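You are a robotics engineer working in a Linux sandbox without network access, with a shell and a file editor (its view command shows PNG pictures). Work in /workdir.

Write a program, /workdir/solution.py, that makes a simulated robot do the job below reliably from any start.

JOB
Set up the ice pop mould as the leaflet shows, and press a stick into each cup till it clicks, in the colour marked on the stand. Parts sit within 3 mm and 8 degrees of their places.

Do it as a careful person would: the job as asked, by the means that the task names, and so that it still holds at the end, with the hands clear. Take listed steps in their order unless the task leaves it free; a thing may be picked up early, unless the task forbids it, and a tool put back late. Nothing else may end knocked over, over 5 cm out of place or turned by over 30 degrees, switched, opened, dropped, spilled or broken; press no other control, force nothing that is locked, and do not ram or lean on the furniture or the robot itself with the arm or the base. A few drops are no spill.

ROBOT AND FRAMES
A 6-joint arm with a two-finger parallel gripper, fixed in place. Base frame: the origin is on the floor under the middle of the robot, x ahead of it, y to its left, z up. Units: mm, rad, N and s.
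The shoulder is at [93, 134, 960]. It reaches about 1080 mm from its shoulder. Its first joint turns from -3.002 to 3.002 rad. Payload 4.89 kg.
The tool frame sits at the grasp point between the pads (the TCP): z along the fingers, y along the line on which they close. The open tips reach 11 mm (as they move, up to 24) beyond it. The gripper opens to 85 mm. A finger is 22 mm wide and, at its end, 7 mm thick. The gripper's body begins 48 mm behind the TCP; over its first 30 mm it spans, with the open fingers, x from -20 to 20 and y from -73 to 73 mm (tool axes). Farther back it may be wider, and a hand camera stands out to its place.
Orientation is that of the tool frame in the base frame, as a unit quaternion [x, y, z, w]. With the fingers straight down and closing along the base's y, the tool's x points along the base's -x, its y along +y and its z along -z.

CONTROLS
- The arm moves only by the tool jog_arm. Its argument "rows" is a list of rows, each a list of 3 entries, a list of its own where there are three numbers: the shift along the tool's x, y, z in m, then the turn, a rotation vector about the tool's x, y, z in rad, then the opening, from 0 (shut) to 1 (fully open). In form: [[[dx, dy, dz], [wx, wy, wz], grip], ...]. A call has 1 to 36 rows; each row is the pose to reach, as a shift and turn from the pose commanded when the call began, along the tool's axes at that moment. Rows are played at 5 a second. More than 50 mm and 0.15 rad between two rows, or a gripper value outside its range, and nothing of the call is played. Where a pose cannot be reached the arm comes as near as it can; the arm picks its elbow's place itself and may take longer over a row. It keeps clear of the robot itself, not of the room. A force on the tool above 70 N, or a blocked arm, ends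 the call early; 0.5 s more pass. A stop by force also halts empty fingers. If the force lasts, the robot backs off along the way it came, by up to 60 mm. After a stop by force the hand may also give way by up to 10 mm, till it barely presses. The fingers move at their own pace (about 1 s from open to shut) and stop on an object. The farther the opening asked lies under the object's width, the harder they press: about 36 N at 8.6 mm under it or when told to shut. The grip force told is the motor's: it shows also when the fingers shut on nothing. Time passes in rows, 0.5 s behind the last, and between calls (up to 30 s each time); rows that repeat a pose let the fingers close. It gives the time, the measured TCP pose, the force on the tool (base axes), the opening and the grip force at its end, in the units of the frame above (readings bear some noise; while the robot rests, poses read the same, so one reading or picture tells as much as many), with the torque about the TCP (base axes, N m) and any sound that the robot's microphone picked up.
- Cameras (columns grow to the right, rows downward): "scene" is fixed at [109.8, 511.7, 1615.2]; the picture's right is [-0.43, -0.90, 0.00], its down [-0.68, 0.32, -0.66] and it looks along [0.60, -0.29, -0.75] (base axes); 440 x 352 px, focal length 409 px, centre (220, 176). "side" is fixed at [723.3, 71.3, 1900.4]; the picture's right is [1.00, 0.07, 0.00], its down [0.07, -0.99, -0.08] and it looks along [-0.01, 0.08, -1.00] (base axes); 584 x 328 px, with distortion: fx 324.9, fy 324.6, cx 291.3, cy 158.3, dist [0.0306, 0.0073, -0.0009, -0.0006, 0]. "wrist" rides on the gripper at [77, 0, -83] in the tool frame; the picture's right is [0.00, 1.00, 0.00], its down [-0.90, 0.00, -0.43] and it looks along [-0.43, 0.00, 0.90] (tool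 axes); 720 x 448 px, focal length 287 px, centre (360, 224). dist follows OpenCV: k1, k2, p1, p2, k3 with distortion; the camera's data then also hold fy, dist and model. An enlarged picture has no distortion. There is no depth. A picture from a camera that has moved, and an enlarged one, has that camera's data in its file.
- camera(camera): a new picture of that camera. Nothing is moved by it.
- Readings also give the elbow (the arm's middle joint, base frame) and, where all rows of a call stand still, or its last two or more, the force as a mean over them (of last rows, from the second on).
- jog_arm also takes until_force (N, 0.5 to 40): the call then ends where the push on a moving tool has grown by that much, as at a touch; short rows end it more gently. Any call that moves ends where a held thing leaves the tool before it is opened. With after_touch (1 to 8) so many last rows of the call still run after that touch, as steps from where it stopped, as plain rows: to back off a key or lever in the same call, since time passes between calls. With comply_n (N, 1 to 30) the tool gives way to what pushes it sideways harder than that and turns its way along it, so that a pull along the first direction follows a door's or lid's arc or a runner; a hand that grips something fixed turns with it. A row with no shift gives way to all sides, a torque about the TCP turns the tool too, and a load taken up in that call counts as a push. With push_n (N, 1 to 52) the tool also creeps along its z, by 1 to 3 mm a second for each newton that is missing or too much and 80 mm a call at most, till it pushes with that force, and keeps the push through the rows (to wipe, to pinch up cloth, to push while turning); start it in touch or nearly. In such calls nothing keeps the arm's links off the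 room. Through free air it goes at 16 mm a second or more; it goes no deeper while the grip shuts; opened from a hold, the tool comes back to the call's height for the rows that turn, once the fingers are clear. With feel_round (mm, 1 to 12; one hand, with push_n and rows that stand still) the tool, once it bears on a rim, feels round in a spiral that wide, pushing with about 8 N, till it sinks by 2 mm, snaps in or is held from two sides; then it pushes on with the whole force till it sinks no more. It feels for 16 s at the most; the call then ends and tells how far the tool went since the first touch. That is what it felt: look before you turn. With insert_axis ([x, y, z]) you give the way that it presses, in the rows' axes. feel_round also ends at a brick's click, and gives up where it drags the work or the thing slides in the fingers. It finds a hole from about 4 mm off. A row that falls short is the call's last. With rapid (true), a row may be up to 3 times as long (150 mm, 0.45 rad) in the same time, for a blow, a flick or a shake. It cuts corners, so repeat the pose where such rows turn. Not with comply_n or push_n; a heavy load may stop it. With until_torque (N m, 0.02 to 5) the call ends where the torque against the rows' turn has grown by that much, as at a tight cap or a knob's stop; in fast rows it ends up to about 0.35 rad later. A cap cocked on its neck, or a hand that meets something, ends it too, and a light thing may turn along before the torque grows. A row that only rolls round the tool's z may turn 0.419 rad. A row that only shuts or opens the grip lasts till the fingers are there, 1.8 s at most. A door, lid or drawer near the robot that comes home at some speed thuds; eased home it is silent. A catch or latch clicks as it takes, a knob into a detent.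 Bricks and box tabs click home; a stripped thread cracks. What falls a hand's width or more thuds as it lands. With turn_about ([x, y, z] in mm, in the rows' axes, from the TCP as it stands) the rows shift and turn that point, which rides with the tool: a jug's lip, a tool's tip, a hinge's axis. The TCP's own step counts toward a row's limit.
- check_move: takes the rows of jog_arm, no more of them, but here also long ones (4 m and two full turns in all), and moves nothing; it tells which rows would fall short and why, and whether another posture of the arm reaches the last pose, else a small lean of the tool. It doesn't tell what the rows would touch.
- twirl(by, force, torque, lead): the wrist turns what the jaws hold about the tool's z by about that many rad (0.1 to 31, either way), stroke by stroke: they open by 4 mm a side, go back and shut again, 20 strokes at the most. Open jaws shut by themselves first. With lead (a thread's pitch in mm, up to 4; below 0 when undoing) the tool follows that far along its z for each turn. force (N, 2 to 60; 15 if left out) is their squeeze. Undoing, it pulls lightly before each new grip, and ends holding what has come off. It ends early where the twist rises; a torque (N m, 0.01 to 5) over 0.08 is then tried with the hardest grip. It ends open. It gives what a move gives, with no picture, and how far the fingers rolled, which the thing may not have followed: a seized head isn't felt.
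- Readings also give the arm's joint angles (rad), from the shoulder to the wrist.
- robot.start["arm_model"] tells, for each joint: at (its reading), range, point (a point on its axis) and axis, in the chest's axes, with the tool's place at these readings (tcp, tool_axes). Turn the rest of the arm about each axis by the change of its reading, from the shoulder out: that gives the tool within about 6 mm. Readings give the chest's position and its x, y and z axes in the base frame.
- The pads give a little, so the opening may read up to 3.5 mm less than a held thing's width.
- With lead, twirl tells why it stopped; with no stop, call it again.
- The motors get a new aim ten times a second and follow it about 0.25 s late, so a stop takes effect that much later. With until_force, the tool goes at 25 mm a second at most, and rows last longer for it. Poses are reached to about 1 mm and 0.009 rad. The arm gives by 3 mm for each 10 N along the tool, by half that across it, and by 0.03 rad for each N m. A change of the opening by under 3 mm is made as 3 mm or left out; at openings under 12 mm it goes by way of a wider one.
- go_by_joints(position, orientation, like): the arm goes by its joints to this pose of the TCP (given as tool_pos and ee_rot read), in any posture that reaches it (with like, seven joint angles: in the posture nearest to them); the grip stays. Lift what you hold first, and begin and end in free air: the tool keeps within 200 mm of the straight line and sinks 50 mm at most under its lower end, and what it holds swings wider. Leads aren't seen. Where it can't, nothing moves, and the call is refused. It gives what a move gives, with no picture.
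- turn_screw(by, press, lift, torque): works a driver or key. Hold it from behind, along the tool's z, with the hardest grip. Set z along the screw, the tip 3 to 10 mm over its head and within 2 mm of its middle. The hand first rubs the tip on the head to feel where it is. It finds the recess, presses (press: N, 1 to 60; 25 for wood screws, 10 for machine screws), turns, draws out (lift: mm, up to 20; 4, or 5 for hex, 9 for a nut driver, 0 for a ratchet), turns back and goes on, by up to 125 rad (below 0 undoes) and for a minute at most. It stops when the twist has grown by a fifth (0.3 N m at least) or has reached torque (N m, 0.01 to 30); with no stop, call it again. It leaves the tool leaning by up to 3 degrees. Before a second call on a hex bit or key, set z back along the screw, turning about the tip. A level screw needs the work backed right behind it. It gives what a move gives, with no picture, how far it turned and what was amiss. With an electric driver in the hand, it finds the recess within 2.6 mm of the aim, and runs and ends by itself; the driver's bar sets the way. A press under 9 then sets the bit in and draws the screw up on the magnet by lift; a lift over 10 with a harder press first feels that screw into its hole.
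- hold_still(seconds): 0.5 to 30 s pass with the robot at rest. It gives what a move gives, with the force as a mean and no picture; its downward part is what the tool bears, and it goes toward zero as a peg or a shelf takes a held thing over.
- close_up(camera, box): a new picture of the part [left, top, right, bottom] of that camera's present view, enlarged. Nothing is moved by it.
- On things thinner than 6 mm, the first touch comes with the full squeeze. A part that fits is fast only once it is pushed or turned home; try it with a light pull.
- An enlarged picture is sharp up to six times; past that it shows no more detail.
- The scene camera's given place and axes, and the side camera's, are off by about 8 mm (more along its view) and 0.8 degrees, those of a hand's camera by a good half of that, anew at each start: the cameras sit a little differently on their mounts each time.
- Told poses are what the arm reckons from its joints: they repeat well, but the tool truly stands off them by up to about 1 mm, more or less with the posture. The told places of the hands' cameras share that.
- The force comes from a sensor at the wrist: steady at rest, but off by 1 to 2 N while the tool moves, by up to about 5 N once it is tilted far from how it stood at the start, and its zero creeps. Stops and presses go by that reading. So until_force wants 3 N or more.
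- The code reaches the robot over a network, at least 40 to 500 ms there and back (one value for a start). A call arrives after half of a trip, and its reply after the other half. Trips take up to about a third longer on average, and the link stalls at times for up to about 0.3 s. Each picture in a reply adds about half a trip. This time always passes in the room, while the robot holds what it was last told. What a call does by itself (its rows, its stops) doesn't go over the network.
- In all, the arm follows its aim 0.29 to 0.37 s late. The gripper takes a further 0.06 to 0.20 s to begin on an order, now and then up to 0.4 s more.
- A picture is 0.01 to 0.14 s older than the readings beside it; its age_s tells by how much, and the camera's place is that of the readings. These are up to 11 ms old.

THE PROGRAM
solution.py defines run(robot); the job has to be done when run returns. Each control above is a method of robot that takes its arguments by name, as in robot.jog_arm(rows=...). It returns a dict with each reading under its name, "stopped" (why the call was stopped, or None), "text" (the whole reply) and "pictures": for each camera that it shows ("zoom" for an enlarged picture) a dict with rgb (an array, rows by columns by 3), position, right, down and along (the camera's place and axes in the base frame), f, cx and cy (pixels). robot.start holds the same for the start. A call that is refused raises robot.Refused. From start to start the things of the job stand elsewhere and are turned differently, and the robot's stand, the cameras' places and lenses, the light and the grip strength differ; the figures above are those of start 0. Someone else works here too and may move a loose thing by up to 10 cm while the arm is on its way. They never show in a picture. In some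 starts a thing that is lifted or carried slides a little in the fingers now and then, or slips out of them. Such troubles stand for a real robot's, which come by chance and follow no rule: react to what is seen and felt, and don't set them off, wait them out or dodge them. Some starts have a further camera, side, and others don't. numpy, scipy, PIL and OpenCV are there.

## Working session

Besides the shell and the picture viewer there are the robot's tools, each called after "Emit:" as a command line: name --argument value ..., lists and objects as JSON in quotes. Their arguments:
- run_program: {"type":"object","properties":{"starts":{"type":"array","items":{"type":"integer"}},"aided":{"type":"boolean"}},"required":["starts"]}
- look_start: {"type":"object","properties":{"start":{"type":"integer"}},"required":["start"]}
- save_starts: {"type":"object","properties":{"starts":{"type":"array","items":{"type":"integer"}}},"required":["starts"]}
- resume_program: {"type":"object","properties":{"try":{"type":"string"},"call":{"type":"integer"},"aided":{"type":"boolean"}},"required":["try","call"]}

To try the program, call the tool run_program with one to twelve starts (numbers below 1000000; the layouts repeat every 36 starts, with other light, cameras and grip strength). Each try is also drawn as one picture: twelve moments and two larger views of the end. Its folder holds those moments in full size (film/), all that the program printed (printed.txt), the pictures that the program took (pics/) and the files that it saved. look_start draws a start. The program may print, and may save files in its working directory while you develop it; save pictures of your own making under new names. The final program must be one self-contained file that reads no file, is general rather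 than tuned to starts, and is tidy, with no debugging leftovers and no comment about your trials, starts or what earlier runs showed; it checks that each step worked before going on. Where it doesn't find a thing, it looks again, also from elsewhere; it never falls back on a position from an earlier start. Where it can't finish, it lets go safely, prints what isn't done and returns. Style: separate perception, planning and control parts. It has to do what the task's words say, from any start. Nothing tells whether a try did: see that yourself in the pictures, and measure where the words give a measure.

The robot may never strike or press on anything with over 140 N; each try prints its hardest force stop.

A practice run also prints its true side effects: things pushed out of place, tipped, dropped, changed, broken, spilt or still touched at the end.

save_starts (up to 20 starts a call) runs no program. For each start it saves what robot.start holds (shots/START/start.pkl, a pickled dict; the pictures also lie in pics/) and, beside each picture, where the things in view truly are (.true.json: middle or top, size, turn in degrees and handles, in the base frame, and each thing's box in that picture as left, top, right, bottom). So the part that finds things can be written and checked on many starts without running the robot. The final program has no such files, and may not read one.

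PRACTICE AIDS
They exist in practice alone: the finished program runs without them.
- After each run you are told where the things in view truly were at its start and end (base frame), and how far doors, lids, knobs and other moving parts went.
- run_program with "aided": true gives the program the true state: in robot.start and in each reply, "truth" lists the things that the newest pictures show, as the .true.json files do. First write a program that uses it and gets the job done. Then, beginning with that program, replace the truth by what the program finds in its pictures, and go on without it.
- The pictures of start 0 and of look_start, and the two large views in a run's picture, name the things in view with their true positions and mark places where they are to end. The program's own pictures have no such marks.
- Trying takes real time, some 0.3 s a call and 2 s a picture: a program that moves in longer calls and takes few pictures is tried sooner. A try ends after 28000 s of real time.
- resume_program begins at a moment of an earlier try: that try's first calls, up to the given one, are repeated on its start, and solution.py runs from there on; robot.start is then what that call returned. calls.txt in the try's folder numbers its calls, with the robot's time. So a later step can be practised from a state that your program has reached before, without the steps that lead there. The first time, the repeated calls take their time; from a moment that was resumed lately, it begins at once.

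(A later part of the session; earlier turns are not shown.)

```bash
cd /workdir; cat build.py dev.py tl.py rl.py mont.py lay.py t_plan.py
```

```text
# usage: build.py [dev [run call]]
import sys,glob
s='\n\n\n'.join(open(f).read().strip('\n') for f in sorted(glob.glob('/workdir/src/*.py')))+'\n'
if 'dev' in sys.argv:
    d=open('/workdir/dev.py').read()
    if len(sys.argv)>3: d=d.replace('RESUME = None','RESUME = (%r, %d)'%(sys.argv[2],int(sys.argv[3])))
    s+=d
compile(s,'solution.py','exec'); open('/workdir/solution.py','w').write(s); print(len(s.split('\n')),'lines')


# ---------------------------------------------------------------- development wrapper
import pickle, traceback, time as _time
_LOG = open('dev.log', 'w'); _REC = []; _N = [0]
DEG = np.array([1, 1, 1, 57.3, 57.3, 57.3])
np.set_printoptions(precision=1, suppress=True, linewidth=200)
def LOG(*a):
    print('[%d]' % _N[0], *[round(float(x), 2) if isinstance(x, (float, np.floating)) else x for x in a], file=_LOG, flush=True)
def show(b): return '%s %s %s yaw %.1f tilt %.1f head %.0f'%(b.kind,b.tint,b.pose[:3,3].round(1),np.degrees(yaw_of(b.pose)),np.degrees(tilt_of(b.pose)),np.degrees(np.arctan2(b.pose[1,2],b.pose[0,2])))
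def _bodies(bs): return [(b.kind, b.tint, b.pose.copy()) for b in bs if b.kind != 'clutter']
def dump_state(job):
    sc = job.scene
    return dict(frame=job.space.frame, mount=job.arm.lens.mount, gain=job.arm.lens.gain, aim=job.arm.aim, error=job.arm.error,
                asked=job.arm.asked_opening, board=sc.board.pose, stand=sc.stand.pose, front=sc.front, marks=list(sc.marks),
                loose=_bodies(sc.loose), seats=[_bodies([s.part])[0] if s.part else None for s in sc.seats],
                clutter=np.packbits(sc.clutter[0].shape.solids[0].distances < 0) if sc.clutter else None,
                held=sc.loose.index(job.hand.held) if job.hand and job.hand.held in sc.loose else None, grip=job.hand.grip if job.hand else None)
def load_state(job, d):
    job.space.frame = d['frame']; a = job.arm; a.lens.mount, a.lens.gain, a.aim, a.error, a.asked_opening = d['mount'], d['gain'], d['aim'], d['error'], d['asked']
    mk = lambda k, t, P: Body(k, SHAPES[k], P, t)
    sc = job.scene = Scene([s for st in job.steps for s in st], Body('board', BOARD, d['board'], 'wood'), mk('stand', 'white', d['stand']), [mk(*b) for b in d['loose']], d['front'])
    sc.marks = d['marks']
    for s, b in zip(sc.seats, d['seats']): s.part = b and mk(*b)
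    if d['clutter'] is not None:
        g = grid(*AREA, (5, 340), step=Heap.STEP); f = np.unpackbits(d['clutter'])[:g[..., 0].size].reshape(g.shape[:-1]) > 0
        sc.clutter = [Body('clutter', Shape(plain=[Heap(g, f)]), np.eye(4))]
    job.hand = Hand(a, sc)
    if d['held'] is not None: job.hand.held, job.hand.grip = sc.loose[d['held']], d['grip']
class Recorder:
    def __init__(self, robot):
        self._r = robot; self.start = robot.start; self.Refused = robot.Refused; self.job = None
    def __getattr__(self, name):
        def call(**kw):
            _N[0] += 1
            state = dump_state(self.job) if name == 'camera' and self.job and self.job.scene else None
            r = getattr(self._r, name)(**kw)
            opts = {k: v for k, v in kw.items() if k != 'rows'}
            if name == 'jog_arm':
                extra = [l for l in r['text'].split('\n') if l.split(':')[0] not in ('time', 'tool_pos', 'ee_rot', 'ft_force', 'mean force', 'torque', 'opening', 'finger_force', 'joint angles', 'elbow', 'chest position', 'chest axes') and not l.startswith('joints allow')]
                if opts or extra or not np.any(kw['rows'][-1][0]) or np.abs(kw['rows'][-1][0]).max() < 1e-6:
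                    F = invert(self.job.space.frame)
                    LOG('    jog', len(kw['rows']), opts, 't', r['time'], apply(F, r['tool_pos']), 'F', F[:3, :3] @ r['ft_force'], 'op', r['opening'], 'ff', r['finger_force'], ' / '.join(extra)[:260])
            rec = {k: v for k, v in r.items() if k != 'pictures'}
            rec['pictures'] = {k: dict(p, rgb=cv2.imencode('.png', p['rgb'])[1]) for k, p in r.get('pictures', {}).items()}
            _REC.append(dict(n=_N[0], name=name, kw=kw, reply=rec, state=state, frame=self.job.space.frame))
            return r
        return call
_STATES = {}
def _wrap(owner, name, before=None, after=None):
    f = owner[name] if isinstance(owner, dict) else getattr(owner, name)
    def g(*a, **k):
        c = before(*a, **k) if before else None
        r = f(*a, **k)
        if after: after(r, c, *a, **k)
        return r
    if isinstance(owner, dict): owner[name] = g
    else: setattr(owner, name, g)
_Q = [None, None]; _INSURVEY = [False]
def _setq(i):
    def f(r, *a, **k): _Q[i] = r
    return f
_wrap(globals(), 'refine', after=_setq(0)); _wrap(globals(), 'shown_share', after=_setq(1))
def _conf(r, c, views, body, *a, **k):
    if not _INSURVEY[0] or not r: LOG('   confirm', r, show(body), 'moved', step_between(c, body.pose) * DEG, 'edges %.2f/%d' % _Q[0], 'share %.2f/%.2f' % _Q[1])
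_wrap(globals(), 'confirm', before=lambda v, b, *a, **k: b.pose.copy(), after=_conf)
_wrap(Scene, 'refit_mould', before=lambda s, v: s.stand.pose.copy(), after=lambda r, c, s, v: LOG('   mould', r, s.stand.pose[:3, 3], 'yaw %.2f' % np.degrees(yaw_of(s.stand.pose))))
def _upd(r, c, s, v):
    _INSURVEY[0] = False
    LOG('SURVEY', len(v), 'views; marks', s.marks, 'seated', len(s.seated), 'loose', len(s.loose), 'board', s.board.pose[:2, 3], 'yaw %.1f' % np.degrees(yaw_of(s.board.pose)))
    for b in s.loose: LOG('     ', show(b))
_wrap(Scene, 'update', before=lambda s, v: _INSURVEY.__setitem__(0, True), after=_upd)
def _adv(job, *a, **k):
    _STATES[_N[0]] = dump_state(job); LOG('ADVANCE', *[getattr(x, 'name', '') for x in a], 't', job.arm.reply['time'], 'cpu %.0f' % _time.process_time())
_wrap(Job, 'advance', before=_adv)
_lean = lambda T: np.degrees(np.arccos(np.clip(-T[2, 2], -1, 1)))
def _chosen(m, c, job, *a, **k):
    if m is None: return LOG('  no move')
    LOG('  MOVE', show(m.part), type(m.goal).__name__, 'loosely' * getattr(m.goal, 'loosely', False), 'cost %.1f+%.1f w %.0f slant %.0f twist %.0f lean %.0f/%.0f' % (m.grasp.cost, m.placing.cost, m.grasp.width, np.degrees(slant_of(invert(m.grasp.tool) @ m.part.pose)), np.degrees(twist_of(invert(m.grasp.tool) @ m.part.pose)), _lean(m.grasp.tool), _lean(m.placing.tool)))
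_wrap(Job, 'choose', after=_chosen)
_wrap(Hand, '_hover', after=lambda r, c, h, g: LOG('   hover: tool', r.tool[:3, 3], 'lean %.0f' % _lean(r.tool), 'grip', h.grip[:3, 3], 'slant %.1f twist %.1f' % (np.degrees(slant_of(h.grip)), np.degrees(twist_of(h.grip))), 'off', step_between(h.arm.pose, shift(z=g.lift) @ r.tool) * DEG))
_wrap(Surveyor, '_reframe', after=lambda r, c, s, P, *a, **k: LOG('reframe', step_between(np.eye(4), P) * DEG))
_oldinit = Setback.__init__
def _sb(self, *a): _oldinit(self, *a); LOG('SETBACK', *a)
Setback.__init__ = _sb
RESUME = None
def run(robot):
    rec = Recorder(robot)
    if RESUME:
        old = pickle.load(open('/workdir/runs/%s/rec.pkl' % RESUME[0], 'rb'))
        rec.start = dict(old['start'], **robot.start); rec.start['arm_model'] = old['start']['arm_model']; _N[0] = RESUME[1]
    job = rec.job = Job(rec)
    if RESUME: load_state(job, old['states'][RESUME[1]])
    try: job.run()
    except Exception:
        LOG(traceback.format_exc()); print(traceback.format_exc()[-300:])
    finally:
        pickle.dump(dict(rec=_REC, states=_STATES, start=dict(rec.start), final=dump_state(job) if job.scene else None), open('rec.pkl', 'wb'))
        LOG('END cpu %.0f' % _time.process_time())
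# offline test helpers
import pickle,glob,sys,time,os
for _f in sorted(glob.glob('/workdir/src/*.py')): exec(compile(open(_f).read(),_f,'exec'))
np.set_printoptions(precision=2,suppress=True,linewidth=200)
from mont import mont
import lay
DEG=np.array([1,1,1,57.3,57.3,57.3])
def draw(view,bodies,scale=2,crop=None,others=()):
    im=cv2.resize(view.rgb[...,::-1],None,fx=scale,fy=scale,interpolation=cv2.INTER_CUBIC)
    for b in bodies:
        if not len(b.shape.edges) or b.tint is None: continue
        m=match_edges(view,b,view.depths([o for o in list(bodies)+list(others) if o is not b]),1)
        if m is None: continue
        for a,f in zip(view.project(apply(b.pose,m.points))[0],m.found):
            cv2.circle(im,tuple(((a*scale-0.5)*8).astype(int)),8,(255,255,0) if f>0.5 else (255,0,255),-1,cv2.LINE_AA,3)
    if crop is not None:
        c=(view.project(crop[0])[0]*scale).astype(int); h=int(crop[1]*scale)
        im=cv2.copyMakeBorder(im,h,h,h,h,cv2.BORDER_CONSTANT); c=np.clip(c,0,view.size*scale); im=im[c[1]:c[1]+2*h,c[0]:c[0]+2*h]
    return im
def show(b): return '%s %s %s yaw %.0f tilt %.1f head %.0f'%(b.kind,b.tint,b.pose[:3,3].round(1),np.degrees(yaw_of(b.pose)),np.degrees(tilt_of(b.pose)),np.degrees(np.arctan2(b.pose[1,2],b.pose[0,2])))
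SURVEYS={int(r.split('start')[1]):r for r in sorted(glob.glob('/workdir/runs/00[89]_*'))}
VERB=False
def DEBUG(*a):
    if VERB: print('   ',*[round(float(x),2) if isinstance(x,(float,np.floating)) else x for x in a])
EXTRA=0
# load recorded runs
exec(open('/workdir/tl.py').read())
_d=open('/workdir/dev.py').read(); exec(_d[_d.index('def _bodies'):_d.index('class Recorder')])
class FakeRobot:
    Refused=Exception
    def __init__(s,start): s.start=start
_R={}
def rec(run):
    run=glob.glob('/workdir/runs/%03d_*'%run)[0] if isinstance(run,int) else (run if '/' in run else '/workdir/runs/'+run)
    if run not in _R: _R[run]=pickle.load(open(run+'/rec.pkl','rb'))
    return _R[run]
def job_at(run,n):
    R=rec(run); job=Job(FakeRobot(R['start'])); e=[r for r in R['rec'] if r['n']==n]
    st=e[0]['state'] if e and e[0]['state'] else R['states'].get(n) or R['final']
    load_state(job,st); return job
def view_at(run,n,job=None):
    R=rec(run); job=job or job_at(run,n); e=[r for r in R['rec'] if r['n']==n][0]; prev=[r for r in R['rec'] if r['n']<n and 'opening' in r['reply']]
    p=dict(e['reply']['pictures']['wrist']); p['rgb']=cv2.imdecode(p['rgb'],1)
    v=View(p,job.space.frame,job.arm.lens,prev[-1]['reply']['opening'] if prev else 85); v.truth=e['reply'].get('truth'); return v
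def truth(v,job,name):
    F=invert(job.space.frame)
    return [(t['name'],apply(F,t['centre']).round(1),t['yaw'],t['tilt']) for t in v.truth or [] if name in t['name']]
def bright(im,g=0.7): return (255*(im/255.)**g).astype('u1')
import sys,cv2,numpy as np
def mont(files,cols,out='v/a.png',scale=1.0,label=True):
    ims=[cv2.imread(f) if isinstance(f,str) else f for f in files]
    h=max(i.shape[0] for i in ims); w=max(i.shape[1] for i in ims)
    o=np.zeros((h*((len(ims)+cols-1)//cols),w*cols,3),np.uint8)
    for k,i in enumerate(ims):
        y,x=k//cols*h,k%cols*w; o[y:y+i.shape[0],x:x+i.shape[1]]=i
        if label and isinstance(files[k],str): cv2.putText(o,files[k].split('/')[-1][:-4],(x+3,y+16),0,0.55,(0,255,255),1)
    cv2.imwrite(out,cv2.resize(o,None,fx=scale,fy=scale,interpolation=cv2.INTER_AREA if scale<1 else cv2.INTER_CUBIC))
if __name__=='__main__': mont(sys.argv[3:],int(sys.argv[1]),scale=float(sys.argv[2]))
import json,pickle,numpy as np,glob
def things(s):
    out=[]
    for c in ['scene','side','wrist']:
        try: t=json.load(open(f'shots/{s}/pics/000_{c}.true.json'))['things']
        except FileNotFoundError: continue
        for a in t:
            if not any(b['name']==a['name'] and b['centre']==a['centre'] for b in out): out.append(a)
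    return out
def frame(T):
    r=sorted([t for t in T if 'rail' in t['name']],key=lambda t:-t['centre'][1])
    a,b=np.array(r[0]['centre']),np.array(r[1]['centre'])
    u=(b-a)[:2]; L=np.linalg.norm(u); u/=L; v=np.array([-u[1],u[0]])
    return (a+b)[:2]/2-102*v,np.array([u,v]),a[2]-26,L,r
if __name__=='__main__':
  for s in range(36):
    T=things(s); o,R,z,L,r=frame(T)
    S=pickle.load(open(f'shots/{s}/start.pkl','rb'))
    loc=lambda t:tuple(int(x) for x in np.round(R@(np.array(t['centre'][:2])-o)))
    print(s,'o',o.round(),'yaw %.0f'%np.degrees(np.arctan2(R[0,1],R[0,0])),[t['yaw'] for t in r],'L %.0f'%L,'z',z,'sh',S['chest position'][2],'tcp',S['tool_pos'],len(S['pictures']),[loc(t) for t in T if 'stand' in t['name']], 'base',(R@-o).round())
    print('    cups',' '.join(f"{loc(t)}{'' if t['tilt']<3 else 'T%d'%t['tilt']}" for t in T if 'cup' in t['name']).replace(', ',','))
    print('    ',' '.join(f"{t['name'][0]}{loc(t)}z{int(t['centre'][2]-z)}t{t['tilt']}" for t in T if 'stick' in t['name']).replace(', ',','))
exec(open('/workdir/tl.py').read())
def load(s):
    B,filled,bs=pickle.load(open(f'v/found{s}.pkl','rb')); S=pickle.load(open(f'shots/{s}/start.pkl','rb'))
    sp=Space(S); sp.frame=B
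    bodies=[Body(k,dict(SHAPES,board=BOARD)[k],P,t) for k,t,P in bs if k!='label']
    bodies.append(Body('clutter',Shape(plain=[Heap(grid(*AREA,(5,340),step=10.),filled)]),np.eye(4)))
    return sp,bodies
def sim(s):
    sp,bodies=load(s); board,stand=bodies[:2]; t0=time.time(); out=[]; tool=invert(sp.frame)@pose([560,14,1065],np.diag([-1,1,-1]))
    for step in leaflet_steps():
        for seat in step:
            for n in range(5):
                c=[b for b in bodies if b.kind==seat.kind and not b.seat and (b.kind!='stick' or b.tint==STICK_TINTS[seat.column])]
                if seat.kind=='cup': c=sorted(c,key=lambda b:(tilt_of(b.pose)>1,np.linalg.norm(b.pose[:2,3])))[:2]
                r=[plan_step(sp,b,seat,board,stand,[o for o in bodies if o is not b]) for b in c]
                m,cost=min(r,key=lambda x:x[1])
                if m is None: out.append('FAIL %s %s'%(seat.name,[show(b) for b in c])); break
                others=[o for o in bodies if o is not m.part]; grip=invert(m.grasp.tool)@m.part.pose
                ld=LOAD_BALLS[m.part.kind].copy(); ld[:,:3]=apply(grip,ld[:,:3])
                r1=sp.route(tool,m.grasp.tool@shift(z=-BACK_OFF),m.grasp.opening,bodies)
                r2=sp.route(shift(z=lift_for(m.part))@m.grasp.tool,shift(z=m.goal.lift)@m.placing.tool,m.grasp.width,others,ld)
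                tool=m.placing.tool@shift(z=-BACK_OFF)
                lean=lambda T:np.degrees(np.arccos(-T[2,2]))
                out.append('%s%s>%s %.1f+%.1f s%.0f l%.0f/%.0f%s%s%s'%(m.part.kind[0],m.part.tint[0],type(m.goal).__name__[2],m.grasp.cost,m.placing.cost,np.degrees(slant_of(grip)),lean(m.grasp.tool),lean(m.placing.tool),' stem' if m.grasp.width<9 else '',' NOROUTE1' if r1 is None else '',' NOROUTE2' if r2 is None else ''))
                m.part.pose=m.placing.part
                if isinstance(m.goal,ToSeat): m.part.pose=stand.pose@seat.place; m.part.seat=seat; break
    print('==',s,len(out),'%.0fs'%(time.time()-t0)); print('   '+' | '.join(o for o in out if '-a' in sys.argv or 'NO' in o or not ('>S' in o and ' s0 ' in o)),flush=True)
if __name__=='__main__':
  for s in [int(a) for a in sys.argv[1:] if a[0]!='-'] or sorted(int(f[7:-4]) for f in glob.glob('v/found*.pkl')): sim(s)
```

```bash
cd /workdir; ls runs; grep -n "heard" -r runs/*/dev.log | cut -c1-260 | head -20; sed -n '/\[162\]/,$p' runs/011_start0/dev.log | head -60 | cut -c1-220
```

```text
003_start0
004_start2
005_start2
006_start2
007_start0
008_start0
008_start1
008_start2
008_start3
008_start4
008_start5
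009_start12
009_start14
009_start19
009_start24
009_start27
009_start30
010_start0
011_start0
012_start0
013_start0
014_start0
015_start0
runs/015_start0/dev.log:124:[332]     jog 3 {} t 750.2 [173.8  25.1 193.3] F [0.1 0.  0.4] op 20.7 ff 0.1 heard: snap
runs/015_start0/dev.log:568:[882]     jog 9 {'until_force': 30.0} t 2188.4 [-71.9  32.6 134.9] F [-0.5 -0.2 25.7] op 11.8 ff 25.8 heard: snap
runs/015_start0/dev.log:769:[1111]     jog 4 {} t 2823.3 [-48.8 -29.7 215.4] F [0.6 7.4 3.5] op 11.8 ff 33.5 heard: pop
runs/015_start0/dev.log:809:[1152]     jog 3 {} t 2911.0 [-59.   25.8 213.6] F [ 0.8  0.2 -0.1] op 20.7 ff 0.1 heard: thud
runs/015_start0/dev.log:1105:[1484]     jog 2 {'until_force': 30.0} t 3731.5 [ 56.9 -31.2 135.7] F [-0.4 -3.3 22.6] op 11.8 ff 31.7 heard: snap
runs/015_start0/dev.log:1561:[1988]     jog 8 {'until_force': 20.0} t 4891.4 [-71.4 -32.2 134.4] F [ 1.6 -3.1 20.1] op 11.8 ff 32.0 heard: snap
runs/015_start0/dev.log:1605:[2027]     jog 3 {} t 4999.9 [  6.8  -0.2 312.9] F [ 0.4 -1.3  0. ] op 44.0 ff 0.0 heard: thud
runs/015_start0/dev.log:1606:[2028]     jog 35 {} t 5007.8 [213.2  28.5 144.3] F [ 0.4 -1.1 -0.3] op 44.0 ff 0.0 heard: thud, thud
[162]    mould True [-0.2  0.1  9.7] yaw -0.07
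[162] SURVEY 7 views; marks ['red', 'yellow', 'green'] seated 8 loose 6 board [0.1 0. ] yaw -0.0
[162]       stick red [394.3 -59.   18.8] yaw 156.4 tilt 110.3 head 68
[162]       stick red [367.   -3.9  19.9] yaw -106.4 tilt 84.7 head -175
[162]       stick yellow [175.2  25.4  77.1] yaw -179.1 tilt 0.9 head -95
[162]       stick yellow [ 185.9 -128.1   20.4] yaw -42.4 tilt 107.0 head -56
[162]       stick green [230.   -9.2  71.6] yaw -163.9 tilt 1.1 head -85
[162]       stick green [306.4  -7.1  74.5] yaw 100.8 tilt 6.5 head -88
[162] ADVANCE back left stick t 362.3 cpu 14
[162]   MOVE stick red [394.3 -59.   18.8] yaw 156.4 tilt 110.3 head 68 ToParking  cost 2.6+0.8 w 8 slant 120 twist 84 lean 10/13
[163]     jog 3 {} t 373.0 [-16.8  -8.3 322.5] F [ 0.4 -0.3  0.5] op 21.5 ff 0.1 
[165]    confirm True stick red [393.4 -58.6  19.3] yaw 154.8 tilt 110.3 head 68 moved [ 1.   0.3 -0.2 -0.  -0.7  2.6] edges 0.63/138 share 1.00/0.90
[167]     jog 6 {'until_force': 5.0} t 381.6 [383.7 -83.2  43.7] F [ 0.6 -1.5  0.4] op 21.5 ff 0.0 
[168]     jog 3 {} t 383.6 [383.7 -83.2  43.9] F [ 0.6 -1.6  0.5] op 10.4 ff 35.7 
[169]     jog 7 {'until_force': 10.0} t 386.3 [383.7 -83.3  84.1] F [ 0.5 -0.6 -0.6] op 10.4 ff 35.6 
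[170]    confirm True stick red [386.5 -74.8  72.3] yaw 152.4 tilt 116.6 head 68 moved [  0.3   6.5 -20.9   6.2  -1.1   3.3] edges 0.81/64 share 1.00/0.29
[172]    confirm True stick red [-240.1    9.7   68.7] yaw 26.9 tilt 106.4 head -60 moved [-0.  -0.1  1.  -0.8  0.1  0.4] edges 0.92/64 share 0.69/0.29
[172]    hover: tool [-245.6   20.3   39.5] lean 19 grip [-7.6  0.1 14.1] slant 125.5 twist 78.5 off [ 0.1  0.4 -0.1  0.1  0.6 -0.3]
[174]     jog 11 {'until_force': 5.0} t 397.1 [-245.5   21.3   48.9] F [ 0.6 -0.8  1.7] op 10.4 ff 35.9 stopped in row 10: the force on the tool changed by as much as was asked; the commanded pose now lies on the row's l
[177]    confirm True stick red [-240.7   11.5   68.3] yaw 26.5 tilt 107.5 head -60 moved [-0.1 -0.4 -0.2  0.4 -0.1  0.6] edges 0.91/65 share 0.73/0.29
[177]    hover: tool [-245.5   20.2   39.7] lean 19 grip [-7.3  0.1 14.3] slant 126.0 twist 78.0 off [-1.4 -0.1  0.3  0.1 -0.5 -0.5]
[179]     jog 11 {'until_force': 5.0} t 404.9 [-244.7   19.8   48.8] F [-0.7 -0.   1.4] op 10.4 ff 36.2 stopped in row 10: the force on the tool changed by as much as was asked; the commanded pose now lies on the row's l
[182]    confirm True stick red [-240.2   10.5   68.3] yaw 27.1 tilt 107.2 head -60 moved [ 0.  -0.1 -0.   0.1  0.  -0.2] edges 0.90/64 share 0.66/0.29
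[182]    hover: tool [-245.5   20.1   39.8] lean 19 grip [-7.2  0.2 14.3] slant 126.1 twist 78.2 off [-0.5 -0.  -0.1 -0.4 -0.2  0.3]
[184]     jog 11 {'until_force': 5.0} t 412.7 [-244.    20.8   48.8] F [-0.8  0.1  1.7] op 10.4 ff 35.7 stopped in row 10: the force on the tool changed by as much as was asked; the commanded pose now lies on the row's l
[185]     jog 3 {} t 414.4 [-244.    20.8   48.8] F [-0.6  0.5  0.7] op 21.8 ff 0.0 
[186]     jog 8 {'until_force': 10.0} t 417.6 [-250.1   35.8   95.5] F [ 0.  -0.3  0.8] op 21.8 ff 0.1 
[187]    confirm False stick red [-238.4   10.1   37.4] yaw 27.0 tilt 107.0 head -60 moved [0. 0. 0. 0. 0. 0.] edges 0.40/128 share 0.82/0.90
[187] SETBACK the stick is not seen where it was put
[187] Traceback (most recent call last):
  File "solution.py", line 1836, in run
    try: job.run()
         ~~~~~~~^^
  File "solution.py", line 1738, in run
    self.advance(seat)
    ~~~~~~~~~~~~^^^^^^
  File "solution.py", line 1796, in g
    r = f(*a, **k)
  File "solution.py", line 1729, in advance
    self.hand.place(move.goal)
    ~~~~~~~~~~~~~~~^^^^^^^^^^^
  File "solution.py", line 1693, in place
    raise Setback(f"the {part.kind} is not seen where it was put")
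<run_path>.Setback: the stick is not seen where it was put

[187] END cpu 18
```

View /workdir/start0/pics/000_scene.png

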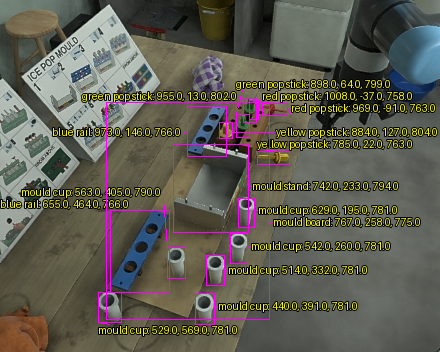

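```bash
cd /workdir; for r in 95,128 550,575 755,772 1090,1112 1545,1568; do sed -n ${r}p runs/015_start0/dev.log | cut -c1-200; echo ....; done
```

```text
[297]    hover: tool [  0.3  32.1 145. ] lean 0 grip [-0.2  0.2 39.5] slant 0.4 twist 2.9 off [ 0.8  0.3 -0.   0.   0.7 -0.4]
[299]     jog 17 {'until_force': 5.0} t 692.8 [  1.   32.1 179. ] F [-0.1 -0.  -0.3] op 11.8 ff 31.0 stopped in row 11: the force on the tool changed by as much as was asked; the commanded pose now li
[302]    confirm True stick yellow [ -0.9  31.8 177.9] yaw -178.8 tilt 0.5 head 43 moved [-0.1  0.   0.2  0.  -0.3  0.8] edges 0.67/79 share 0.91/0.64
[302]    mould True [0.2 0.3 9.3] yaw 0.19
[302]    hover: tool [  0.   32.3 144.6] lean 0 grip [-0.1  0.2 39.3] slant 0.3 twist 3.7 off [ 0.6 -0.3  0.6  0.4  0.4  1. ]
[304]     jog 17 {'until_force': 5.0} t 700.9 [  0.3  32.3 172.7] F [-0.3 -1.1 -0.6] op 11.8 ff 30.5 stopped in row 12: the force on the tool changed by as much as was asked; the commanded pose now li
[307]    confirm True stick yellow [ -1.1  32.3 177.8] yaw 180.0 tilt 0.8 head -172 moved [-0.1 -0.1 -0.2 -0.3  0.7 -0. ] edges 0.74/80 share 0.95/0.64
[307]    mould True [0.1 0.4 9.3] yaw 0.21
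[307]    hover: tool [  0.2  32.5 144.8] lean 1 grip [ 0.   0.1 39.5] slant 0.6 twist 3.7 off [ 1.4 -0.2  0.5 -0.2 -0.7 -0.2]
[309]     jog 17 {'until_force': 5.0} t 709.1 [  2.4  32.6 172. ] F [ 0.1 -0.8  1.3] op 11.8 ff 31.0 stopped in row 12: the force on the tool changed by as much as was asked; the commanded pose now li
[312]    confirm True stick yellow [ -0.7  32.4 179.6] yaw -91.6 tilt 3.3 head 55 moved [-0.4  0.   2.1  0.6 -3.4 87.9] edges 0.76/59 share 0.88/0.48
[312]    mould True [0.1 0.1 9.4] yaw 0.23
[314]    confirm True stick yellow [ -0.9  33.2 176.7] yaw -87.8 tilt 5.7 head -114 moved [-0.4 -0.8 -1.2 -2.1  6.1 91.8] edges 0.88/74 share 0.98/0.76
[314]    mould True [ 0.2 -0.2  9.8] yaw 0.02
[316]    confirm True stick yellow [ -0.7  31.7 179.5] yaw 0.6 tilt 2.3 head 172 moved [ 0.6 -0.1  1.6  0.1 -2.5  0.7] edges 0.89/75 share 0.99/0.69
[316]    mould True [0.6 0.1 9.3] yaw -0.13
[316]    hover: tool [ -2.2  32.1 142.3] lean 4 grip [ 0.3 -0.1 37.1] slant 3.9 twist 4.0 off [ 2.6 -0.4  2.4  0.1 -2.3  0.8]
[318]     jog 17 {'until_force': 5.0} t 725.9 [ -3.5  32.  172.6] F [0.3 0.  0.2] op 11.8 ff 30.9 stopped in row 12: the force on the tool changed by as much as was asked; the commanded pose now lies 
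[321]    confirm True stick yellow [ -0.5  32.5 176.8] yaw -0.9 tilt 1.8 head 169 moved [ 0.  -0.  -0.8 -0.3 -2.  -0.8] edges 0.87/78 share 0.97/0.71
[321]    mould True [0.4 0.2 9.5] yaw -0.15
[321]    hover: tool [ -1.1  32.  143.3] lean 2 grip [ 0.3 -0.1 37.8] slant 1.9 twist 3.3 off [ 2.3  0.4 -0.5  0.2 -1.9 -0.7]
[323]     jog 17 {'until_force': 5.0} t 734.0 [ -1.   33.2 171.9] F [-0.3 -0.6  1.2] op 11.8 ff 31.3 stopped in row 12: the force on the tool changed by as much as was asked; the commanded pose now li
[326]    confirm True stick yellow [ -1.5  32.7 178.7] yaw -0.7 tilt 1.7 head 16 moved [ 0.1  0.1  0.7 -0.1  1.3 -0.5] edges 0.83/79 share 0.97/0.71
[326]    mould True [0.5 0.3 9.6] yaw -0.03
[326]    hover: tool [ -2.   32.1 142.7] lean 3 grip [ 0.5 -0.1 37.2] slant 3.2 twist 2.8 off [ 1.   0.6  1.1  0.6  1.6 -0.6]
[328]     jog 17 {'until_force': 5.0} t 742.1 [ -1.3  30.2 172.1] F [-0.4  0.1  0.4] op 11.8 ff 30.2 stopped in row 12: the force on the tool changed by as much as was asked; the commanded pose now li
[329] SETBACK the stick does not go into its place
[329] SETBACK the stick cannot be put down as it is held
[331]     jog 8 {'until_force': 5.0} t 748.6 [173.8  25.1 193.3] F [ 0.1 -0.1  0.7] op 11.8 ff 30.5 stopped in row 2: the force on the tool changed by as much as was asked; the commanded pose now lies
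[332]     jog 3 {} t 750.2 [173.8  25.1 193.3] F [0.1 0.  0.4] op 20.7 ff 0.1 heard: snap
[333]     jog 8 {'until_force': 10.0} t 753.4 [173.4  25.  243. ] F [ 0.4 -1.1 -0.5] op 20.7 ff 0.1 
[349]    mould True [-0.1  0.   9.5] yaw -0.09
[349]    confirm False stick yellow [175.5  26.  156.1] yaw 2.9 tilt 2.9 head -7 moved [0. 0. 0. 0. 0. 0.] edges 0.22/578 share 0.61/3.83
[349] SURVEY 7 views; marks ['red', 'yellow', 'green'] seated 7 loose 7 board [ 0.  -0.2] yaw 0.0
....
[868]       stick green [306.6  -7.3  72.1] yaw 96.6 tilt 0.4 head 25
[868]       stick red [-399.9  -71.5   20.1] yaw 160.1 tilt 107.4 head -32
[868]       cup white [177.   28.5  83.6] yaw 93.3 tilt 84.5 head 2
[868]       stick yellow [258.7  31.7  91.3] yaw -46.9 tilt 83.5 head 2
[868]       cup white [224.2  -9.8   9.9] yaw 131.1 tilt 2.8 head 13
[868] ADVANCE back left stick t 2150.4 cpu 233
[868]   MOVE stick red [-399.9  -71.5   20.1] yaw 160.1 tilt 107.4 head -32 ToSeat  cost 3.2+2.0 w 13 slant 53 twist 4 lean 55/53
[869]     jog 3 {} t 2159.1 [ 24.5 -11.8 315.4] F [ 0.3 -1.  -0.6] op 28.1 ff 0.0 
[871]    confirm True stick red [-400.3  -70.8   18.2] yaw 145.4 tilt 107.4 head -32 moved [ 2.   0.5 -0.1 -0.3 -0.   4.4] edges 0.91/152 share 1.00/1.00
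[873]     jog 6 {'until_force': 5.0} t 2167.1 [-372.3  -90.1   25.6] F [ 1.2 -1.1 -0.9] op 28.1 ff 0.1 
[874]     jog 3 {} t 2169.0 [-372.3  -90.4   24.5] F [ 1.4 -1.1 -0.5] op 11.8 ff 25.9 
[875]     jog 7 {'until_force': 10.0} t 2171.8 [-371.7  -89.1   64.3] F [ 1.3 -1.1 -1.5] op 11.8 ff 25.5 
[876]    confirm True stick red [-400.   -70.9   59. ] yaw 144.9 tilt 108.3 head -33 moved [-1.6 -0.3 -0.   1.4  1.1  0.2] edges 0.96/102 share 0.87/0.79
[878]    confirm True stick red [-58.   33.5 175.8] yaw 0.6 tilt 1.3 head 150 moved [ 0.3  0.1  0.1 -0.3 -1.2  0.7] edges 0.89/102 share 0.78/0.79
[878]    mould True [-1.1  0.3  9.1] yaw 0.04
[878]    hover: tool [-72.5  32.5 135.8] lean 52 grip [15.1  0.1 31. ] slant 52.4 twist 1.3 off [-1.9 -1.3  0.3  0.1  1.1  0.7]
[880]     jog 17 {'until_force': 5.0} t 2183.3 [-71.3  32.7 139.3] F [ 0.3 -0.7  2.7] op 11.8 ff 25.7 stopped in row 17: the force on the tool changed by as much as was asked; the commanded pose now l
[881]     jog 8 {'until_force': 20.0} t 2185.8 [-72.2  32.1 138.7] F [ 0.1 -1.8  5.3] op 11.8 ff 25.5 stopped in row 8: the force on the tool changed by as much as was asked; the commanded pose now li
[882]     jog 9 {'until_force': 30.0} t 2188.4 [-71.9  32.6 134.9] F [-0.5 -0.2 25.7] op 11.8 ff 25.8 heard: snap
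[883]     jog 2 {'until_force': 40.0} t 2189.5 [-72.1  32.6 134.6] F [-0.8 -1.9 31.3] op 11.8 ff 25.5 
[884]     jog 3 {} t 2192.1 [-72.1  32.6 134.9] F [-0.6 -1.   2. ] op 20.7 ff 0.1 
[885]     jog 8 {'until_force': 10.0} t 2193.3 [-73.   32.1 132.5] F [ 0.1 -0.5  2.6] op 20.7 ff 0.1 stopped in row 2: the force on the tool changed by as much as was asked; the commanded pose now lie
[886]    confirm True stick red [-56.6  32.4  89.3] yaw -0.1 tilt 0.6 head 8 moved [ 0.6  0.   0.4 -0.   0.6 -0.2] edges 0.75/20 share 0.88/0.29
[887] ADVANCE back left stick t 2195.1 cpu 236
[887]   MOVE stick red [367.2  -3.3  19.3] yaw -108.1 tilt 85.4 head -176 ToParking  cost 2.9+0.8 w 9 slant 83 twist 41 lean 30/25
[888]     jog 3 {} t 2200.3 [-70.4  33.1 195.3] F [ 0.4 -0.6  1.1] op 20.7 ff 0.0 
....
[1102]       stick green [226.6 -10.1 120.3] yaw -167.4 tilt 2.9 head -106
[1102]       stick green [306.6  -7.5  71.6] yaw 95.5 tilt 0.4 head -88
[1102]       cup white [176.9  28.1  83.5] yaw 93.5 tilt 84.5 head 2
[1102]       stick yellow [258.9  31.7  90.4] yaw -34.1 tilt 82.9 head 1
[1102]       cup white [223.9  -9.4   9.6] yaw 131.1 tilt 2.6 head 1
[1102]       stick red [-55.4  33.7 105.1] yaw -0.3 tilt 1.0 head -79
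[1102] ADVANCE front left stick t 2795.0 cpu 366
[1102]   MOVE stick red [-55.4  33.7 105.1] yaw -0.3 tilt 1.0 head -79 ToSeat  cost 0.1+1.0 w 12 slant 0 twist 0 lean 1/0
[1103]     jog 3 {} t 2808.8 [-11.7 -49.7 324.9] F [ 0.5 -1.5  0.1] op 25.5 ff 0.0 
[1105]    confirm True stick red [-54.8  33.8 103.9] yaw -2.3 tilt 0.3 head -82 moved [ 0.6  0.1 -1.2 -0.7 -0.2 -2. ] edges 0.93/94 share 1.00/0.79
[1107]     jog 6 {'until_force': 5.0} t 2815.5 [-53.8  33.1 135.5] F [ 1.  -0.3  0. ] op 25.5 ff 0.1 
[1108]     jog 3 {} t 2817.4 [-52.8  33.4 135.6] F [ 1.  -0.7  0.6] op 11.8 ff 32.8 
[1109]     jog 9 {'until_force': 10.0} t 2821.4 [-53.9  33.3 204.8] F [ 0.4 -0.2 -1.1] op 11.8 ff 32.6 
[1110]    confirm True stick red [-56.1  33.5 175.6] yaw -0.2 tilt 3.7 head 155 moved [-2.   0.1  2.3 -1.7 -3.4  1.9] edges 0.62/83 share 0.87/0.71
[1111]     jog 4 {} t 2823.3 [-48.8 -29.7 215.4] F [0.6 7.4 3.5] op 11.8 ff 33.5 heard: pop
[1112]    confirm True stick red [-51.9 -27.2 184.3] yaw 1.9 tilt 4.2 head -58 moved [ 0.2  0.4 -1.9  1.7  3.2  2.1] edges 0.63/76 share 0.85/0.71
[1112]    mould True [ 0.  -0.6  9.6] yaw -0.01
[1114]    confirm True stick red [-53.2 -29.1 185.3] yaw -1.7 tilt 2.9 head -89 moved [ 0.2  0.1 -0.8  1.   1.  -1.7] edges 0.66/76 share 0.86/0.79
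....
[1470]       stick yellow [ 197.3 -135.7   19.5] yaw 137.1 tilt 104.6 head -14
[1470]       cup white [118.9 -64.7  22.7] yaw -127.8 tilt 92.8 head -33
[1470] ADVANCE front right stick t 3690.6 cpu 498
[1470]   MOVE stick green [225.  -10.  120.2] yaw -168.2 tilt 2.7 head -128 ToSeat  cost 0.2+1.1 w 12 slant 0 twist 0 lean 3/0
[1471]     jog 3 {} t 3701.8 [ 30.6 -24.5 315.2] F [ 0.5 -0.4 -0.6] op 25.9 ff 0.0 
[1473]    confirm True stick green [225.2  -9.8 119.5] yaw -169.2 tilt 2.7 head -142 moved [-0.1 -0.1 -0.8  0.6  0.4 -1. ] edges 0.86/88 share 1.00/0.88
[1475]     jog 6 {'until_force': 5.0} t 3713.8 [225.4 -10.8 150.5] F [ 0.8 -0.6  0.9] op 25.9 ff 0.0 
[1476]     jog 3 {} t 3715.5 [225.3 -11.1 150.5] F [ 1.1 -1.3  0.8] op 11.8 ff 33.2 
[1477]     jog 9 {'until_force': 10.0} t 3719.4 [224.3 -10.6 220.5] F [ 0.1 -0.1 -0.5] op 11.8 ff 32.7 
[1478]    confirm True stick green [224.6  -9.8 191.9] yaw -172.4 tilt 3.3 head -28 moved [ 0.2 -0.1  2.5 -0.7 -5.  -3.3] edges 0.85/64 share 0.96/0.69
[1480]    confirm True stick green [ 58.8 -32.5 174.8] yaw 178.0 tilt 2.2 head 176 moved [ 0.5 -0.  -1.6  0.1  1.6 -1.9] edges 0.89/62 share 1.00/0.69
[1480]    mould True [ 0.1 -0.   8.7] yaw -0.13
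[1480]    hover: tool [ 55.1 -32.  134.9] lean 3 grip [-0.6  0.1 30.2] slant 3.0 twist 5.1 off [-1.3 -0.4 -2.1  0.4 -2.2 -1.9]
[1482]     jog 17 {'until_force': 5.0} t 3728.2 [ 56.3 -31.7 136.9] F [ 0.6 -0.6  0.1] op 11.8 ff 32.3 stopped in row 17: the force on the tool changed by as much as was asked; the commanded pose now 
[1483]     jog 7 {'until_force': 20.0} t 3730.3 [ 56.3 -31.5 136.5] F [-0.8 -3.4 17.7] op 11.8 ff 32.3 
[1484]     jog 2 {'until_force': 30.0} t 3731.5 [ 56.9 -31.2 135.7] F [-0.4 -3.3 22.6] op 11.8 ff 31.7 heard: snap
[1485]     jog 2 {'until_force': 40.0} t 3732.6 [ 57.4 -30.9 135.2] F [-1.5 -5.  29.3] op 11.8 ff 32.3 
[1486]     jog 3 {} t 3735.2 [ 57.9 -31.1 135.2] F [ 0.5 -0.1  0.1] op 20.7 ff 0.2 
[1487]     jog 8 {'until_force': 10.0} t 3736.3 [ 56.8 -31.6 133.9] F [ 1.2 -0.1  0.9] op 20.7 ff 0.1 stopped in row 2: the force on the tool changed by as much as was asked; the commanded pose now li
[1488]    confirm True stick green [ 56.9 -30.5 104.4] yaw -177.5 tilt 0.9 head -120 moved [ 1.5 -0.3 -0.6 -0.5  0.4  2.9] edges 0.88/67 share 1.00/0.52
[1489] ADVANCE front right stick t 3738.1 cpu 503
[1489]   MOVE stick green [ 56.9 -30.5 104.4] yaw -177.5 tilt 0.9 head -120 ToSeat  cost 0.4+0.5 w 12 slant 0 twist 0 lean 1/0
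[1490]     jog 3 {} t 3745.8 [ 55.4 -31.6 190.2] F [ 0.8 -0.7 -0.1] op 25.5 ff 0.1 
....
[1971]     jog 11 {'until_force': 5.0} t 4857.2 [-413.5  -63.    43. ] F [ 1.6 -0.7  1. ] op 3.0 ff 30.6 
[1972]     jog 3 {} t 4858.8 [-413.4  -63.1   41.9] F [ 1.8 -1.1 -1.3] op 11.8 ff 0.0 
[1973]     jog 8 {'until_force': 10.0} t 4862.0 [-394.6  -74.9   86. ] F [ 2.6 -1.5 -0.8] op 11.8 ff 0.0 
[1974]    confirm True stick red [-400.6  -69.7   18.2] yaw -28.7 tilt 106.9 head -30 moved [-0.2 -0.4 -0.5  0.1  0.1 -0.4] edges 0.93/125 share 1.00/1.00
[1975] ADVANCE front left stick t 4864.4 cpu 704
[1975]   MOVE stick red [-400.6  -69.7   18.2] yaw -28.7 tilt 106.9 head -30 ToSeat  cost 3.2+2.3 w 12 slant 60 twist 0 lean 47/60
[1976]     jog 3 {} t 4866.4 [-395.1  -74.9  190.1] F [ 1.7 -1.6 -1.9] op 25.9 ff 0.1 
[1978]    confirm True stick red [-400.9  -69.5   19.4] yaw -36.3 tilt 106.7 head -30 moved [ 1.1 -0.1 -0.7  0.1  0.2  2.2] edges 0.91/112 share 1.00/0.98
[1980]     jog 6 {'until_force': 5.0} t 4872.9 [-371.9  -86.7   26.2] F [ 2.4 -1.  -1. ] op 25.9 ff 0.1 
[1981]     jog 3 {} t 4874.6 [-371.8  -86.7   26.2] F [ 2.3 -1.4 -1.2] op 11.8 ff 31.7 
[1982]     jog 7 {'until_force': 10.0} t 4877.4 [-371.6  -86.9   65.9] F [ 2.5 -1.5 -1. ] op 11.8 ff 32.0 
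[1983]    confirm True stick red [-402.   -69.    59.6] yaw -29.9 tilt 108.1 head -30 moved [ 0.2  0.4 -1.2 -0.3 -1.3 -2.3] edges 0.95/26 share 0.96/0.57
[1985]    confirm True stick red [-58.4 -32.6 178.8] yaw -177.7 tilt 1.8 head -105 moved [ 0.6 -0.7  1.8 -1.7  0.3  2. ] edges 0.91/26 share 0.95/0.55
[1985]    mould True [-0.3 -0.7  9.2] yaw 0.39
[1985]    hover: tool [-72.7 -32.6 135.1] lean 61 grip [-18.   -0.5  29.1] slant 60.9 twist 1.9 off [ 0.  -0.9  2.9 -2.5 -0.5 -0.6]
[1987]     jog 17 {'until_force': 5.0} t 4889.1 [-70.9 -31.9 137.4] F [ 0.7 -1.6  2.7] op 11.8 ff 31.3 stopped in row 17: the force on the tool changed by as much as was asked; the commanded pose now 
[1988]     jog 8 {'until_force': 20.0} t 4891.4 [-71.4 -32.2 134.4] F [ 1.6 -3.1 20.1] op 11.8 ff 32.0 heard: snap
[1989]     jog 2 {'until_force': 30.0} t 4892.5 [-71.5 -32.2 134.2] F [ 1.8 -3.9 26.9] op 11.8 ff 32.0 
[1990]     jog 2 {'until_force': 40.0} t 4893.7 [-71.2 -32.  133.6] F [ 2.5 -4.7 35. ] op 11.8 ff 31.6 
[1991]     jog 3 {} t 4896.3 [-71.8 -31.6 134. ] F [ 0.7 -2.   1.4] op 20.7 ff 0.1 
[1992]     jog 8 {'until_force': 10.0} t 4897.4 [-72.8 -31.8 130.7] F [ 1. -2.  2.] op 20.7 ff 0.1 stopped in row 2: the force on the tool changed by as much as was asked; the commanded pose now lies 
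[1993]    confirm True stick red [-54.8 -32.9  90. ] yaw -179.2 tilt 1.3 head 8 moved [-1.3 -0.2  0.8  0.2 -1.3  0.4] edges 0.61/32 share 0.67/0.29
[1994] ADVANCE front left stick t 4899.3 cpu 705
[1994]   no move
....
```

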